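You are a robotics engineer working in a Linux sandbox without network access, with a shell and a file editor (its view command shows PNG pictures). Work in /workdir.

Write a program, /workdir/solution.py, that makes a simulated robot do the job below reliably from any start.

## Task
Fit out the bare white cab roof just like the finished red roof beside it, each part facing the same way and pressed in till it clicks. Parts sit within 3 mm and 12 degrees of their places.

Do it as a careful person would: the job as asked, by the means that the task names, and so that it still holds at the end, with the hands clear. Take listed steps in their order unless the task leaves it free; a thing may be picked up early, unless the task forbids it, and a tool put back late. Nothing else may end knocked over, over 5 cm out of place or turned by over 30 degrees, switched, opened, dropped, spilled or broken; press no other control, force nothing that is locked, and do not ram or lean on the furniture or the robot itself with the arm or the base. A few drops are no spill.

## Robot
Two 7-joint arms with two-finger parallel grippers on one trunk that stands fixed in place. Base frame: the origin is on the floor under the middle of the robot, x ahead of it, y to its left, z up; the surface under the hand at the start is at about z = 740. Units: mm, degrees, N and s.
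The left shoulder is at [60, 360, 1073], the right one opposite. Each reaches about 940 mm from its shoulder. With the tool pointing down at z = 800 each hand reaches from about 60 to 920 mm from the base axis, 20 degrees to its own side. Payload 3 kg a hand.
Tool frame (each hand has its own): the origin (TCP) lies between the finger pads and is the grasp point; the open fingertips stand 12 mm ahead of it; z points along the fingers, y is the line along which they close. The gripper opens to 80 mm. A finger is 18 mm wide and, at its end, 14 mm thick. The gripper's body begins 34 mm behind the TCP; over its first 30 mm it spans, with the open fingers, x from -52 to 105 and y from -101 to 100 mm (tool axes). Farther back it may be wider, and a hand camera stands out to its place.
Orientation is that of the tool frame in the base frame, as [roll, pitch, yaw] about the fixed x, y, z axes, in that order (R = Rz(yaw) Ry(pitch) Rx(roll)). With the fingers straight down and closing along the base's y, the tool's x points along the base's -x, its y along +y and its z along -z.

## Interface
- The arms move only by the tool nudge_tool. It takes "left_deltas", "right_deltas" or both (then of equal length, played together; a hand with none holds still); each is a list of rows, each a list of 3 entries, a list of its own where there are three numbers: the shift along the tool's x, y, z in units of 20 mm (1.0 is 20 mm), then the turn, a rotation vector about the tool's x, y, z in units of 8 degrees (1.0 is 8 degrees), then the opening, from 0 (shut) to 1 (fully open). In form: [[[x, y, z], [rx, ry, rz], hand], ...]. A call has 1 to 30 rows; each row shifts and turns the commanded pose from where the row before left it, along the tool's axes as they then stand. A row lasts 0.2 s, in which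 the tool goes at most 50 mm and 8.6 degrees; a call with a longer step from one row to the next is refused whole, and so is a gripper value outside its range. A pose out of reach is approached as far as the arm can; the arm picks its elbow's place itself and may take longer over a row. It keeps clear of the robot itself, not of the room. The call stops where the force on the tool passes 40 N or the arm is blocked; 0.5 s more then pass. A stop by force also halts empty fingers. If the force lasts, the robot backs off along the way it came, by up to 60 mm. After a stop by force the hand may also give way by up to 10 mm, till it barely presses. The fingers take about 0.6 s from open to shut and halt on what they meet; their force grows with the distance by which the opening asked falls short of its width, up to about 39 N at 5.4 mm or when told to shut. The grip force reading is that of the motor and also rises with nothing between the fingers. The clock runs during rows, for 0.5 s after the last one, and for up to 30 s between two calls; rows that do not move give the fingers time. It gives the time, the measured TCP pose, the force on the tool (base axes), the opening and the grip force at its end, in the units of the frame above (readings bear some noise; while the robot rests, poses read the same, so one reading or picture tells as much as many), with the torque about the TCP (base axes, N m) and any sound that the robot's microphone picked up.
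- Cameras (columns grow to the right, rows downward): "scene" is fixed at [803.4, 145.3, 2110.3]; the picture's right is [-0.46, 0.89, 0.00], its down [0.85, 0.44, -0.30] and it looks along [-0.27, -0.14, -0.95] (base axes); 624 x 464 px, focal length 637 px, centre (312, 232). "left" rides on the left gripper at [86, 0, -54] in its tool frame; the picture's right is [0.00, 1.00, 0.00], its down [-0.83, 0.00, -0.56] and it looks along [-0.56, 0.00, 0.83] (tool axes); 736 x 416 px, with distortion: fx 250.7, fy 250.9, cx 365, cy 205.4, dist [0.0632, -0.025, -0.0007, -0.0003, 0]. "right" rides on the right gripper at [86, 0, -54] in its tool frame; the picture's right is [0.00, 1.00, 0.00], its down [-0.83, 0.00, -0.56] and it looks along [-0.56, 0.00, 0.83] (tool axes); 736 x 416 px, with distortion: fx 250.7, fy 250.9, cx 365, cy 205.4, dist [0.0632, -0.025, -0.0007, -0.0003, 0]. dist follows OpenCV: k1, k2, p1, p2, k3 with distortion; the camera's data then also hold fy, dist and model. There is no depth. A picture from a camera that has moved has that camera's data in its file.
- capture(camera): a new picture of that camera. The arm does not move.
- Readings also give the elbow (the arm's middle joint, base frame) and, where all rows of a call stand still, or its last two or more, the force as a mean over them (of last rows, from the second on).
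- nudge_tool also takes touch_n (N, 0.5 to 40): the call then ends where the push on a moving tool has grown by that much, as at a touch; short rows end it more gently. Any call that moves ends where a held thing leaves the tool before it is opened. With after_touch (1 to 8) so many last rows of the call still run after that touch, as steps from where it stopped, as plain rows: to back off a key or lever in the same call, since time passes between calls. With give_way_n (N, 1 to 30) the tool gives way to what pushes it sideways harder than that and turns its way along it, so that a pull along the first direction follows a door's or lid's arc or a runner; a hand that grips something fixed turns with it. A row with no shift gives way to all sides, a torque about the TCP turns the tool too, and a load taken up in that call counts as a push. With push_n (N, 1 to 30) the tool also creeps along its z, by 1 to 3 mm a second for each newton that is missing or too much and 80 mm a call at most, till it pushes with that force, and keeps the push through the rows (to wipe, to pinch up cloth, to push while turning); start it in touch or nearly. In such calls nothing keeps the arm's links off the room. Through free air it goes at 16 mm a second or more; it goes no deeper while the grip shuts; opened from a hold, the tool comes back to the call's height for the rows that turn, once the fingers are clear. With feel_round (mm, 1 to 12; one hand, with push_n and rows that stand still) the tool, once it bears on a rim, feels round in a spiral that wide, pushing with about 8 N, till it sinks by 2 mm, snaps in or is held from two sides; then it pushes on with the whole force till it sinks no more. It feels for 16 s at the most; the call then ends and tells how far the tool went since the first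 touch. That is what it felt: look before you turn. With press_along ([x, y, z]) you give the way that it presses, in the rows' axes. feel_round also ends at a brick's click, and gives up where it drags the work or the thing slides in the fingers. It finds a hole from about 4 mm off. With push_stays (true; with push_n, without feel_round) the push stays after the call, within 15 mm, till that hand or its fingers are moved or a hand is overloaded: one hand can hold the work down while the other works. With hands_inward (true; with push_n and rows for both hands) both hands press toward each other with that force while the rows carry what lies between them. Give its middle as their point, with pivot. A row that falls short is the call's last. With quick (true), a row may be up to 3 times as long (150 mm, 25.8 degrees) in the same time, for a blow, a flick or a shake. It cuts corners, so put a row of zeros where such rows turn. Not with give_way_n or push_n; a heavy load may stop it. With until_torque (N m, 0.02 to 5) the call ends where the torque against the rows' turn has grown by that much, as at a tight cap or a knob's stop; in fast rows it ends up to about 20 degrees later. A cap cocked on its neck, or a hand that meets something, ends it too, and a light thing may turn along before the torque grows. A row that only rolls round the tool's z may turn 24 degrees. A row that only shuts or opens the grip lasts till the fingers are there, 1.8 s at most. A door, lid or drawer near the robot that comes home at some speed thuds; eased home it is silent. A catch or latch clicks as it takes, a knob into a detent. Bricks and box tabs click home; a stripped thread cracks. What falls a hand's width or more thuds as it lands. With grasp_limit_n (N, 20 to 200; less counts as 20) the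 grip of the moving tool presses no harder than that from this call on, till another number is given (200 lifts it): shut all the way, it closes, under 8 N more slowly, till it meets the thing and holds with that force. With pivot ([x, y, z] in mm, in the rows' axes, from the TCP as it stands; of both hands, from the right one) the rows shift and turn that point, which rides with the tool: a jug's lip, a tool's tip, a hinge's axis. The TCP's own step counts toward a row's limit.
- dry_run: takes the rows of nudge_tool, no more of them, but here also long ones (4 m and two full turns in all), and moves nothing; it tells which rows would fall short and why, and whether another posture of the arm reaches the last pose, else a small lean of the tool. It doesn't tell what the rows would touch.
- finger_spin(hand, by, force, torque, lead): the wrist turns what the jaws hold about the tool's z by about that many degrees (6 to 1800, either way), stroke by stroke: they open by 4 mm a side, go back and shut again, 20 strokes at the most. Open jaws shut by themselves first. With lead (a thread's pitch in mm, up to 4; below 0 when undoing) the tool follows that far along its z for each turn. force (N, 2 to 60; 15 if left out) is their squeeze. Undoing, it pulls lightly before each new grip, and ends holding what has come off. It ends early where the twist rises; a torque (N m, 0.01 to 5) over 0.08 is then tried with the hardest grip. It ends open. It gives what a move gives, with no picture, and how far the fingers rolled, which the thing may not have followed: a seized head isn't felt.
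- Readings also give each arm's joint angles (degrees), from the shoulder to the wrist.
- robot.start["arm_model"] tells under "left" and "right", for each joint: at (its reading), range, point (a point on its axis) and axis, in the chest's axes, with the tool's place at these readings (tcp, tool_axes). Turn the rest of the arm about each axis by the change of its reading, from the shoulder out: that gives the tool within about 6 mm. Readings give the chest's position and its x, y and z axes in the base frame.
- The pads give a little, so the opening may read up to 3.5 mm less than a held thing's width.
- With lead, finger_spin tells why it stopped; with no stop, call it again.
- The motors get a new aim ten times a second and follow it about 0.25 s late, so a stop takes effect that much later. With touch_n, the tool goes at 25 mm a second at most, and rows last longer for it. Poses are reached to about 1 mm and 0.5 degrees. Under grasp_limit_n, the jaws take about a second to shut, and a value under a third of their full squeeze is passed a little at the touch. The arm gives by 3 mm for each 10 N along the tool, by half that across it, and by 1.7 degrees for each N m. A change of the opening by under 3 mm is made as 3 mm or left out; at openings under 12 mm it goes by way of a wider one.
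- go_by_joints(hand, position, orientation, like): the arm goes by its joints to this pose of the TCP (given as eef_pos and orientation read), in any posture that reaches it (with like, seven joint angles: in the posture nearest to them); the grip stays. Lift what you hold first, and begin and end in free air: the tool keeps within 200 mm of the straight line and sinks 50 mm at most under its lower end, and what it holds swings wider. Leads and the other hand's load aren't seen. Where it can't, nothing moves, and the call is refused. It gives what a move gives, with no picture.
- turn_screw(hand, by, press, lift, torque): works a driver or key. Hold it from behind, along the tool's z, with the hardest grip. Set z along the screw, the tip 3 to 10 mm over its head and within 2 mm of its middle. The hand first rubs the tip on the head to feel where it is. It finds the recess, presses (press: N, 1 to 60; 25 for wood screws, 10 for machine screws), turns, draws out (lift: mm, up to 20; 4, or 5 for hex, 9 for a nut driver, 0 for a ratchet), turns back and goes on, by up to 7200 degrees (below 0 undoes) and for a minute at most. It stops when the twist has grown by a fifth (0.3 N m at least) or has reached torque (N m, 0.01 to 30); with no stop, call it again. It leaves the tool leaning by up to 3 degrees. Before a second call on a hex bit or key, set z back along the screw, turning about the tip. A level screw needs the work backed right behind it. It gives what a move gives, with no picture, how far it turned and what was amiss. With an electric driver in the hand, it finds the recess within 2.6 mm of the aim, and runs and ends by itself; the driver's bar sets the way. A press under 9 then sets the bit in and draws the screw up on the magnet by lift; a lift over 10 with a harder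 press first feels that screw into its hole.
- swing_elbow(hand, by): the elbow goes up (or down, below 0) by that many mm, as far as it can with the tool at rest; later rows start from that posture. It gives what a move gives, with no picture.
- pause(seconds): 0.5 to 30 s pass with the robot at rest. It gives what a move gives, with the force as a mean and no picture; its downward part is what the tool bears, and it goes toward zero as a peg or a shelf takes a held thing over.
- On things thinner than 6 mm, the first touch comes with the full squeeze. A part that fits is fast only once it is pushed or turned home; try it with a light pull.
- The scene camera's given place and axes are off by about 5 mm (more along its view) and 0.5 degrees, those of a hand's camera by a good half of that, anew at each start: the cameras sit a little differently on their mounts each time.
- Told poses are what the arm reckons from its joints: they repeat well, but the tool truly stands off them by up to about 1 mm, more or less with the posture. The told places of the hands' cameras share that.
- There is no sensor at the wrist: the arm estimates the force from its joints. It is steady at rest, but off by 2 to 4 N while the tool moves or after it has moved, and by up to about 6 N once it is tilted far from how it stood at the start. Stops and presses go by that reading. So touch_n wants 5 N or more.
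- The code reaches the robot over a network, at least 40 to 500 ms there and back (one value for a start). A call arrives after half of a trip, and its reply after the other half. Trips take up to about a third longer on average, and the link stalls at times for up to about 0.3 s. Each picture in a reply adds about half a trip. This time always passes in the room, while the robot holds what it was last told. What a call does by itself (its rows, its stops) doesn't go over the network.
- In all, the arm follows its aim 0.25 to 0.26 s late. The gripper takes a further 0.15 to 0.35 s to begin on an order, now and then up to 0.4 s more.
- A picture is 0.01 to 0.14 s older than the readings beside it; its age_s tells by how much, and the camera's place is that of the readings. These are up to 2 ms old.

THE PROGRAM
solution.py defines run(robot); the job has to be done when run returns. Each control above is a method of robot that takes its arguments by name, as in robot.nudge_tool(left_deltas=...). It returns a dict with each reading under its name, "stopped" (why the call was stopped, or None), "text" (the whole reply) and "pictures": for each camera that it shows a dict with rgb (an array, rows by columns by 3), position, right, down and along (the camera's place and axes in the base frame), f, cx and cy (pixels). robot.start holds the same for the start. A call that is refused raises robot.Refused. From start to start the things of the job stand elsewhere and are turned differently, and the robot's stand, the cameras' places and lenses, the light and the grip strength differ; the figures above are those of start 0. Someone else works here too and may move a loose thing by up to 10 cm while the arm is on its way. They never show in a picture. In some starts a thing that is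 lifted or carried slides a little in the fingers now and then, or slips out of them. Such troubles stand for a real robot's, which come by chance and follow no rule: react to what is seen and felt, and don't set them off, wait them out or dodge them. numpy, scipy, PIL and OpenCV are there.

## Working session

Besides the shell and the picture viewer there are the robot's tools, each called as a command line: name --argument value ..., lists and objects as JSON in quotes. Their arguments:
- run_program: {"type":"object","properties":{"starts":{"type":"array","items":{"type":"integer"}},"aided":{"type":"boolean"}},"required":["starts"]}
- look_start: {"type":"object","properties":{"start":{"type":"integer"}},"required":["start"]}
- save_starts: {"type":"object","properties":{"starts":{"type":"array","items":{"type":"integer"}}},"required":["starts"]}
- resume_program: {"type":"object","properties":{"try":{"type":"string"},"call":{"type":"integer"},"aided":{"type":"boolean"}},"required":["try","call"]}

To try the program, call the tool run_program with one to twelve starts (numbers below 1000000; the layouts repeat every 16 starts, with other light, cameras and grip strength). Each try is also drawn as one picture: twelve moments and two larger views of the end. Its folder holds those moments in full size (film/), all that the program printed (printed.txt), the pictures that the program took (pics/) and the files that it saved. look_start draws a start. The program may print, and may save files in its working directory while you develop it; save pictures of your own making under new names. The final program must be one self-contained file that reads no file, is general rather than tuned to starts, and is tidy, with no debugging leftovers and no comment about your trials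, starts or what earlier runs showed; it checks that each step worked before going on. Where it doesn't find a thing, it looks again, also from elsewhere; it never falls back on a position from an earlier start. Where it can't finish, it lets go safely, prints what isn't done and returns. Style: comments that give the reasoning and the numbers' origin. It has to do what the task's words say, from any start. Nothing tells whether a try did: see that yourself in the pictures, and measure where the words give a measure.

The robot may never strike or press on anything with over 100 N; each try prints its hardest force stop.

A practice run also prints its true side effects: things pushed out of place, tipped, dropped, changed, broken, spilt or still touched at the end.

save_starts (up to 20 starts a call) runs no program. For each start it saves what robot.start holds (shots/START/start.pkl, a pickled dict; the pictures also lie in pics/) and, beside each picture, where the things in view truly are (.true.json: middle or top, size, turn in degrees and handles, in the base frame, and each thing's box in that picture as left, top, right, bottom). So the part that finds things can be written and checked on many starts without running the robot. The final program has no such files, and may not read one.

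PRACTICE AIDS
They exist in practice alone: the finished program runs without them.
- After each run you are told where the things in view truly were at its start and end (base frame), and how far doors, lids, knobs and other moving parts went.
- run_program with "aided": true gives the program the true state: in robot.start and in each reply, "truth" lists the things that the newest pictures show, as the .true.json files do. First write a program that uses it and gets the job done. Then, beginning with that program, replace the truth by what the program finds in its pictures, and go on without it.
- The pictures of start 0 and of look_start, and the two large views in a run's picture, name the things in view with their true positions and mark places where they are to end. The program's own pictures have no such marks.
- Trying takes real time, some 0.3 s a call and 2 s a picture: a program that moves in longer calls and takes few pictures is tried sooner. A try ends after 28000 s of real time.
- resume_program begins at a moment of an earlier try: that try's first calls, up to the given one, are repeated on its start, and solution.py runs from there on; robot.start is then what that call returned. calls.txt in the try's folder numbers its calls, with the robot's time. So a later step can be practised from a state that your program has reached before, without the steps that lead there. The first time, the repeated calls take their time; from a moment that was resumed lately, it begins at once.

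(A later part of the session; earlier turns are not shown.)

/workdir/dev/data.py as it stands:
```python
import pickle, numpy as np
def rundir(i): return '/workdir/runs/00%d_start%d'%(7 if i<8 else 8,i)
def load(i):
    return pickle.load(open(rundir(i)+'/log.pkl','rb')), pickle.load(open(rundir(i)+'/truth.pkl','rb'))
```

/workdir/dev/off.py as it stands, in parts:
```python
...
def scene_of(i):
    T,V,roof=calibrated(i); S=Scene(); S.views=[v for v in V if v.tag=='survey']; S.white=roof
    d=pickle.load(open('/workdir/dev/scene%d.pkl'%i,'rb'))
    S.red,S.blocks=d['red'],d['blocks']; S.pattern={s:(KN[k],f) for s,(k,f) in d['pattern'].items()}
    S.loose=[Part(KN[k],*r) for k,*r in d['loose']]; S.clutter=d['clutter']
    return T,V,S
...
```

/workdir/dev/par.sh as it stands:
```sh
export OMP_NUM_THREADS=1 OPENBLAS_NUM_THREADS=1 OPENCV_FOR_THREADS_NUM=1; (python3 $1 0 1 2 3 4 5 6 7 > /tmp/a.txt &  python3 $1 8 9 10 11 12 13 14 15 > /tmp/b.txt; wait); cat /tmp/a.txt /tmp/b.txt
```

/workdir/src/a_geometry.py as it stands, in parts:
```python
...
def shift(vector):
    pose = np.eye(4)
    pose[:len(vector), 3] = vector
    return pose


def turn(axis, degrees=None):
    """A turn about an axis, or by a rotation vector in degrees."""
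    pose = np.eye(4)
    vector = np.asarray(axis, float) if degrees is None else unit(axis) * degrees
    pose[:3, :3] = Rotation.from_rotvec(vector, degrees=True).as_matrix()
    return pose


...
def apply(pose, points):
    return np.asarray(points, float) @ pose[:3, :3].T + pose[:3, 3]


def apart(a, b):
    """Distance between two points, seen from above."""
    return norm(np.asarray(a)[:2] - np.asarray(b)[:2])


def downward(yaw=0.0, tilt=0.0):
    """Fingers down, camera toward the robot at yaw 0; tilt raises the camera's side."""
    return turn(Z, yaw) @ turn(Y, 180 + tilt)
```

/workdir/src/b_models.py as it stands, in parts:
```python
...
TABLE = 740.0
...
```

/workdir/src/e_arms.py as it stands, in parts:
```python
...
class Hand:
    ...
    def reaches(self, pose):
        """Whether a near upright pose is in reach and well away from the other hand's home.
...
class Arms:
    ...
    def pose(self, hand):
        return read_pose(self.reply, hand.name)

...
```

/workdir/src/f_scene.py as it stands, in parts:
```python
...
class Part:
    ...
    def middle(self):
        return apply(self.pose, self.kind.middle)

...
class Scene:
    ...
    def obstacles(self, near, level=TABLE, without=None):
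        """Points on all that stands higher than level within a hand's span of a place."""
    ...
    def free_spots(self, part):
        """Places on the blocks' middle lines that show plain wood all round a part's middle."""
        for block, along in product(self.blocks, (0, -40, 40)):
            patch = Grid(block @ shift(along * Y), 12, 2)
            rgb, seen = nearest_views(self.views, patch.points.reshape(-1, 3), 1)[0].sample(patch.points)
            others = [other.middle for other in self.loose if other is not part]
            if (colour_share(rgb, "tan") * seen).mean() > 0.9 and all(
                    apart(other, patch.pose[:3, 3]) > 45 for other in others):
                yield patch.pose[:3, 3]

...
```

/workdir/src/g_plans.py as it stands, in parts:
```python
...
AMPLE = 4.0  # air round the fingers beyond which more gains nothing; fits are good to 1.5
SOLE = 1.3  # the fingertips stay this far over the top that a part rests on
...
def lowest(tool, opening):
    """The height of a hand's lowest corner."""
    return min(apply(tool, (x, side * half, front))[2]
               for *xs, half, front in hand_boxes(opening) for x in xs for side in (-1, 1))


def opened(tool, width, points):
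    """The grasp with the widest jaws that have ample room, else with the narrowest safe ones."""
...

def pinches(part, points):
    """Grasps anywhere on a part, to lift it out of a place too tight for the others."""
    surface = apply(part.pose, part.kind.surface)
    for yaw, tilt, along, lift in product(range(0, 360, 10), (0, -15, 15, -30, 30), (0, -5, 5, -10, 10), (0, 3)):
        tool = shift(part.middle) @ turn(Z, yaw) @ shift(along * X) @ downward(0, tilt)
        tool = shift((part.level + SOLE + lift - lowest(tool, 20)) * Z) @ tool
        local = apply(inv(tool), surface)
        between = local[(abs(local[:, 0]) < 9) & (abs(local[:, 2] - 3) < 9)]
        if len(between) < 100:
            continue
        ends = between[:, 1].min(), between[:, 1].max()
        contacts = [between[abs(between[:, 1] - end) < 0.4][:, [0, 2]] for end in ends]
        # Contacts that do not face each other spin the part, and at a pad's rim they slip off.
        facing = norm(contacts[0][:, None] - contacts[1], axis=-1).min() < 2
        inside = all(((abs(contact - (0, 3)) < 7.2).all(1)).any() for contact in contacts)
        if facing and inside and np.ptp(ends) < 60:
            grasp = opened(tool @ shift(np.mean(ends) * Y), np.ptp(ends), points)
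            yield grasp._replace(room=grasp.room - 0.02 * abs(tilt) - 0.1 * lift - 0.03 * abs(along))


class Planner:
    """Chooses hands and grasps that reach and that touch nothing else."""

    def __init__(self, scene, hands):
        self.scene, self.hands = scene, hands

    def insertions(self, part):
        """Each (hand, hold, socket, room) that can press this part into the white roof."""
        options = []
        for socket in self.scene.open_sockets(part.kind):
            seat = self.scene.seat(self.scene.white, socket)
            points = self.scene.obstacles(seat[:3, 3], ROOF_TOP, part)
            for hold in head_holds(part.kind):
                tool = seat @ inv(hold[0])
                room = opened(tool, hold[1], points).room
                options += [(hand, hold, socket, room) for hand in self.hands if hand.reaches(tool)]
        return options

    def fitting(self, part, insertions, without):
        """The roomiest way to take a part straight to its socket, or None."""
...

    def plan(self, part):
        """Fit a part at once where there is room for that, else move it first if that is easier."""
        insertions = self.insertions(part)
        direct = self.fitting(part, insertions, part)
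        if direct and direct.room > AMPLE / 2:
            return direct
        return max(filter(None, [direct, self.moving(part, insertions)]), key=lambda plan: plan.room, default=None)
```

View /workdir/v/a.png

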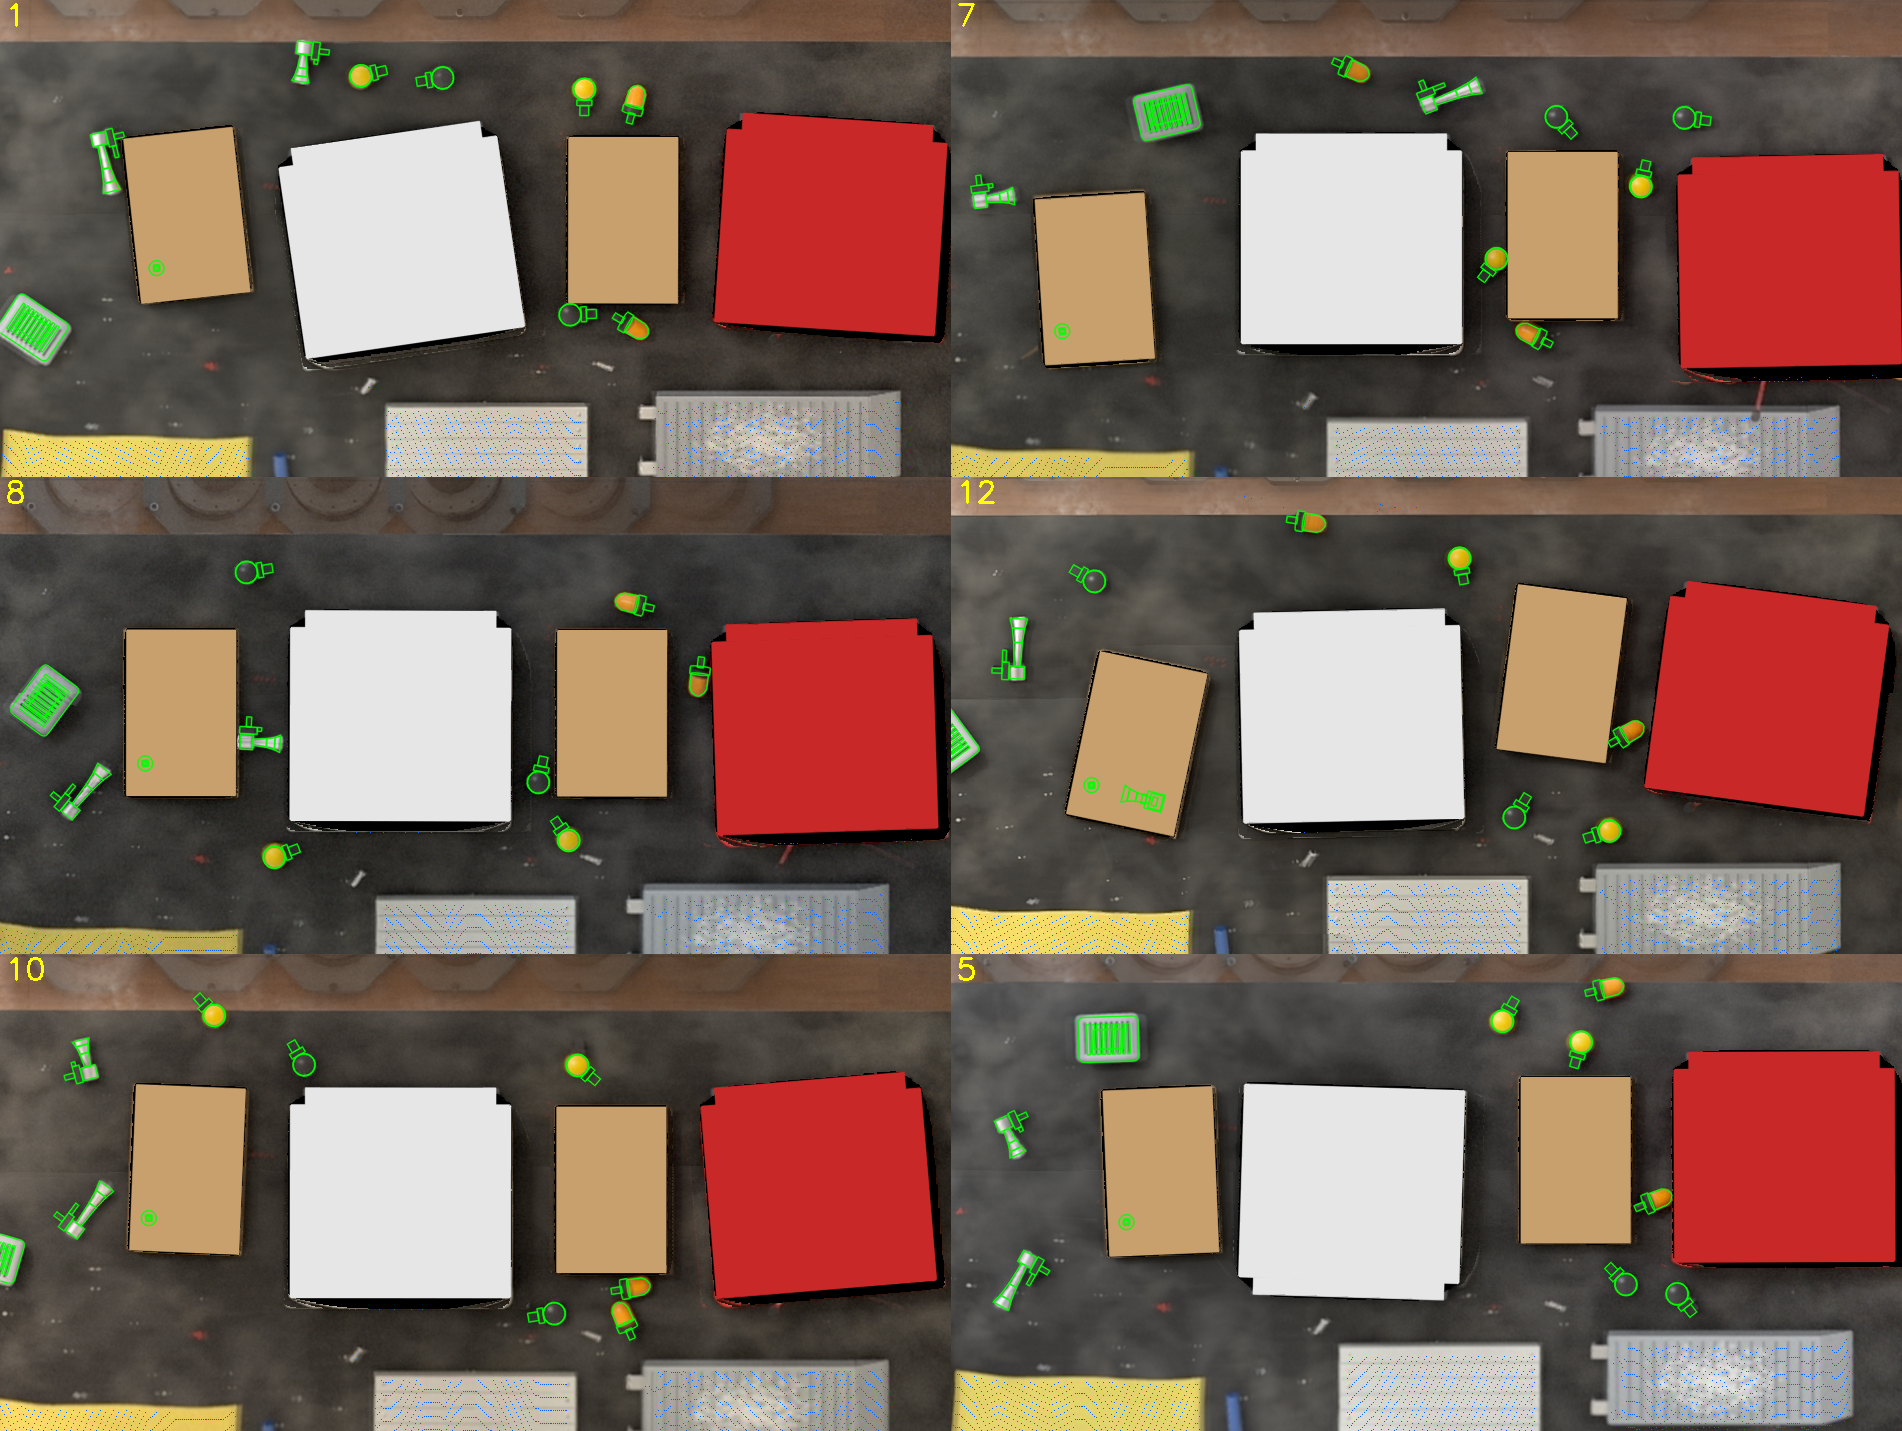

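```bash
cd /workdir; python3 - <<'EOF'
p='/workdir/src/g_plans.py'; s=open(p).read()
a=s.index("def pinches"); b=s.index("class Planner")
s=s[:a]+'''def pinches(part, points):
    """Grasps anywhere on a part, to lift it out of a place too tight for the others.

    Their room is marked down for all that makes a pinch less sure.
    """
    surface = apply(part.pose, part.kind.surface)
    for tilt, lift in product((0, -15, 15), (0, 3)):
        height = part.level + SOLE + lift - lowest(downward(0, tilt), 20)
        for along, yaw in product((0, -4, 4, -8, 8, -12, 12), range(0, 360, 10)):
            tool = shift([*part.middle[:2], height]) @ turn(Z, yaw) @ shift(along * X) @ downward(0, tilt)
            local = apply(inv(tool), surface)
            between = local[(abs(local[:, 0]) < 9) & (abs(local[:, 2] - 3) < 9)]
            if len(between) < 100:
                continue
            ends = between[:, 1].min(), between[:, 1].max()
            width = np.ptp(ends)
            # Contacts within 2 mm of a pad's rim may slip off it.
            inner = between[(abs(between[:, 0]) < 7) & (abs(between[:, 2] - 3) < 7)]
            contacts = [inner[abs(inner[:, 1] - end) < 0.5][:, [0, 2]] for end in ends]
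            if width < 55 and all(map(len, contacts)):
                # Rubber pads hold contacts that are up to 30 degrees askew.
                askew = norm(contacts[0][:, None] - contacts[1], axis=-1).min() / width
                if askew < 0.55:
                    grasp = opened(tool @ shift(np.mean(ends) * Y), width, points)
                    doubt = 2 * askew + 0.02 * (abs(tilt) + abs(along)) + 0.1 * lift + 0.01 * width
                    yield grasp._replace(room=grasp.room - doubt)


'''+s[b:]
s=s.replace('''                room = opened(tool, hold[1], points).room
''','''                # Sockets are known 2 mm better than loose parts.
                room = opened(tool, hold[1], points).room + 2
''')
s=s.replace('''    def plan(self, part):''','''    def trapped(self, part):
        """Whether the parts to come on the white roof would keep the palm from reaching it."""
        if apart(part.middle, self.scene.white[:3, 3]) > 230 or part.level > TABLE:
            return False
        full = copy.copy(self.scene)
        full.fitted, full.loose = [socket for socket, (kind, _) in full.pattern.items() if kind.name != "aerial"], []
        return not any(grasp.room > AMPLE / 2 and any(hand.reaches(grasp.tool) for hand in self.hands)
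                       for grasp in pinches(part, full.obstacles(part.middle)))

    def plan(self, part, keep_off=False):''').replace("direct = self.fitting(part, insertions, part)\n","direct = None if keep_off else self.fitting(part, insertions, part)\n")
open(p,'w').write(s)
p='/workdir/src/f_scene.py'; s=open(p).read()
s=s.replace("(0, -40, 40)","(-42, 42, 0)").replace("patch.pose[:3, 3]) > 45","patch.pose[:3, 3]) > 36")
open(p,'w').write(s)
EOF
cat > dev/p17.py <<'EOF'
exec(open('/workdir/dev/off.py').read())
st={h+k:v for h in('left','right') for k,v in(('_eef_pos',[500,0,1000]),('_orientation',[180,0,180]),('_gripper_width',80))}
for i in map(int,sys.argv[1:]):
    T,V,S=scene_of(i); t0=time.time()
    H=(Hand('left',st),Hand('right',st)); P=Planner(S,H); s='spots %d '%len(list(S.free_spots(None)))
    for p in S.loose:
        if P.trapped(p):
            def bestroom(pts): return max([g.room for g in pinches(p,pts) if any(h.reaches(g.tool) for h in H)],default=-99)
            e=copy.copy(S); e.loose=[]; f=copy.copy(e); f.fitted=[so for so,(k,_) in S.pattern.items() if k.name!='aerial']
            s+=' | %s now %.1f alone %.1f full %.1f'%(p.kind.name[:2],bestroom(S.obstacles(p.middle,740,p)),bestroom(e.obstacles(p.middle)),bestroom(f.obstacles(p.middle)))
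    print(i,s,'%.0fs'%(time.time()-t0),flush=True)
EOF
timeout 570 bash dev/par.sh dev/p17.py
```

```text
0 spots 4  0s
1 spots 5  | bl now 2.8 alone 2.8 full 0.9 27s
2 spots 5  2s
3 spots 5  0s
4 spots 5  0s
5 spots 5  0s
6 spots 5  0s
7 spots 5  | be now 3.3 alone 3.3 full 0.2 27s
8 spots 5  1s
9 spots 5  0s
10 spots 5  | be now -0.7 alone -0.1 full -0.1 31s
11 spots 5  0s
12 spots 5  4s
13 spots 5  2s
14 spots 5  1s
15 spots 5  4s
```

```bash
cd /workdir; cat runs/006_start0/printed.txt | cut -c1-330 | head -70; cat runs/006_start0/calls.txt | sed -n 1,5p | cut -c1-200; python3 - <<'EOF'
import pickle,collections
exec(open('/workdir/dev/data.py').read())
for i in range(16):
    l,T=load(i); d=collections.defaultdict(list)
    for t in T: d[t['name']].append(t['centre'])
    n={'spot lamp':4,'beacon':2}
    print(i,[(k,v) for k,v in d.items() if len(v)>n.get(k,1)])
print(T[0], sorted(d))
EOF
```

```text
pick [444.8, 64.8, 752.8] F [-0.5, -2.6, 1.2] w 6.0 39.1 t 13.2
go left [520.   0. 930.] err [ 1.   0.4 -0.4] ang [-0.2 -0.1 -0.1] F [-0.6, -1.9, 0.5] w 6.0 t 18.1 [  21   14   10  128   82   39 -128]
go right [ 520.  -68. 1000.] err [ 0.   -0.44  0.06] ang [ 0.  -0.1  0.2] F [2.6, -0.4, -0.5] w 27.8 t 23.7 [  45    1  -20  134   59   43 -199]
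go right [520. -23. 946.] err [-0.5  -0.24  0.09] ang [0. 0. 0.] F [2.3, -0.3, 1.1] w 27.8 t 29.1 [  47   10  -16  130   70   39 -205]
B shut [519.6, -22.7, 946.1] F [2.2, -0.1, 1.3] w 12.2 39.3 t 32.7
A [520.1, 0.6, 929.2] F [-0.2, -3.0, 0.0] w 6.0 39.0 t 32.7
A open [519.6, -22.6, 945.9] F [2.5, -0.5, 0.8] w 12.2 39.2 t 34.5
hover [523.6, -132.5, 806.6] F [0.8, 0.9, 0.0] w 12.2 38.9 t 47.2
[ 524.22 -131.74  796.  ]
   truth spot lamp [524.0, -133.0, 797.0] -87.0 2
   ## ["stopped in row 3 (right hand): the force on the tool changed by as much as was asked; the commanded pose now lies on the row's line, as far along as the tool got"]
touch [524.2, -132.1, 803.4] F [1.3, 0.5, 0.0] w 12.2 39.3 t 49.3
   ## ['heard: snap']
push [524.5, -130.8, 795.8] F [-5.1, -1.7, 23.5] w 12.2 39.5 t 52.3
   truth spot lamp [525.0, -132.0, 787.0] -87.0 1
   truth spot lamp [525.0, -132.0, 787.0] -87.0 0
   truth bare cab roof [556.0, -79.0, 760.0] -87.0 0
   ## ['stops so far: 1, the hardest at 40 N', 'stopped in row 3 (right hand): the force on the tool passed its limit at 40 N (the readings are from after the stop); the commanded pose is now the measured one']
   ## ['stops so far: 1, the hardest at 40 N']
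pick [426.4, -149.8, 752.1] F [0.4, 0.5, 0.4] w 6.0 38.7 t 68.9
   ## ['stops so far: 1, the hardest at 40 N']
   ## ['stops so far: 1, the hardest at 40 N']
go right [520.   0. 930.] err [0.4 0.1 0.4] ang [-0.1 -0.2 -0.1] F [0.5, -0.6, -0.8] w 6.0 t 74.0 [  72   19  -43  128   91   52 -128]
   ## ['stops so far: 1, the hardest at 40 N']
go left [ 520.   68. 1000.] err [-0.9  -0.36 -1.14] ang [ 0.1 -0.3 -0.1] F [-1.5, -1.0, 3.0] w 28.1 t 79.6 [  36    1  -10  134   59   42 -199]
   ## ['stops so far: 1, the hardest at 40 N']
   ## ['stops so far: 1, the hardest at 40 N']
go left [520.  23. 946.] err [-0.9  -0.26 -1.31] ang [ 0.1 -0.2  0. ] F [-0.4, -0.3, 3.1] w 28.1 t 85.0 [  38   10   -7  130   68   37 -204]
   ## ['stops so far: 1, the hardest at 40 N']
B shut [519.2, 22.5, 945.5] F [-0.5, -1.3, 3.9] w 12.2 39.0 t 88.5
A [520.1, 0.4, 929.8] F [1.5, 0.0, -2.3] w 6.0 38.8 t 88.5
   ## ['stops so far: 1, the hardest at 40 N']
A open [519.1, 22.6, 944.9] F [-0.6, -0.1, 2.1] w 12.2 39.0 t 90.1
   ## ['stops so far: 1, the hardest at 40 N']
   ## ['stops so far: 1, the hardest at 40 N']
   ## ['stops so far: 1, the hardest at 40 N']
   ## ['stops so far: 1, the hardest at 40 N']
hover [522.9, -95.1, 805.6] F [-1.6, -2.4, 2.2] w 12.2 38.8 t 103.1
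[523.8  -95.21 796.  ]
   truth spot lamp [524.0, -95.0, 799.0] -87.0 3
   ## ['stops so far: 1, the hardest at 40 N', "stopped in row 3 (left hand): the force on the tool changed by as much as was asked; the commanded pose now lies on the row's line, as far along as the tool got"]
touch [523.3, -95.0, 801.5] F [-1.1, -2.8, 2.1] w 12.2 38.4 t 105.3
   ## ['the left tool went since the first touch: [-1.4, -2.3, -8.1]', 'heard: snap', 'stops so far: 1, the hardest at 40 N', 'stopped in row 3 (left hand): it sank and bears again, or is held from two sides; the commanded pose is now the measured one']
feel [522.1, -97.9, 793.5] F [0.7, -1.7, 3.8] w 12.2 39.2 t 110.8
   truth spot lamp [523.0, -98.0, 787.0] -87.0 2
   ## ['stops so far: 1, the hardest at 40 N']
   ## ['stops so far: 1, the hardest at 40 N']
   truth spot lamp [523.0, -97.0, 787.0] -87.0 0
   truth bare cab roof [556.0, -79.0, 760.0] -87.0 0
   ## ['stops so far: 1, the hardest at 40 N']
1 2.0 s nudge_tool
2 3.8 s nudge_tool
3 7.7 s nudge_tool
4 9.3 s nudge_tool
5 10.6 s nudge_tool
0 [('stray screw', [[680.0, -95.0, 742.0], [664.0, 93.0, 742.0], [682.0, -507.0, 742.0]])]
1 [('stray screw', [[732.0, -357.0, 742.0], [714.0, 243.0, 742.0], [730.0, 55.0, 742.0]])]
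2 [('stray screw', [[782.0, -357.0, 742.0], [780.0, 55.0, 742.0], [764.0, 243.0, 742.0]])]
3 [('stray screw', [[564.0, 143.0, 742.0], [580.0, -45.0, 742.0], [582.0, -457.0, 742.0]])]
4 [('stray screw', [[732.0, -357.0, 742.0], [714.0, 243.0, 742.0], [730.0, 55.0, 742.0]])]
5 [('stray screw', [[632.0, -357.0, 742.0], [614.0, 243.0, 742.0], [630.0, 55.0, 742.0]])]
6 [('stray screw', [[680.0, 5.0, 742.0], [664.0, 193.0, 742.0]])]
7 [('stray screw', [[732.0, -357.0, 742.0], [714.0, 243.0, 742.0], [730.0, 55.0, 742.0]])]
8 [('stray screw', [[564.0, 243.0, 742.0], [582.0, -357.0, 742.0], [580.0, 55.0, 742.0]])]
9 [('stray screw', [[782.0, -357.0, 742.0], [780.0, 55.0, 742.0], [764.0, 243.0, 742.0]])]
10 [('stray screw', [[664.0, 243.0, 742.0], [682.0, -357.0, 742.0], [680.0, 55.0, 742.0]])]
11 [('stray screw', [[732.0, -357.0, 742.0], [714.0, 243.0, 742.0], [730.0, 55.0, 742.0]])]
12 [('stray screw', [[782.0, -407.0, 742.0], [764.0, 193.0, 742.0], [780.0, 5.0, 742.0]])]
13 [('stray screw', [[630.0, 5.0, 742.0], [614.0, 193.0, 742.0], [632.0, -407.0, 742.0]])]
14 [('stray screw', [[680.0, 5.0, 742.0], [664.0, 193.0, 742.0], [682.0, -407.0, 742.0]])]
15 [('stray screw', [[564.0, 143.0, 742.0], [580.0, -45.0, 742.0]])]
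{'name': 'bare cab roof', 'centre': [409.0, 2.0, 760.0], 'size': [177.0, 167.0, 40.0], 'yaw': -92.0, 'tilt': 0, 'foot_top_z': [740.0, 780.0]} ['aerial', 'bare cab roof', 'beacon', 'finished cab roof', 'horn block', 'lamp block', 'loading ramp', 'long air horn', 'model skip', 'plywood bracket blank', 'roof cooler', 'short air horn', 'spare floor panel', 'spot lamp', 'stray screw', 'yellow duster']
```

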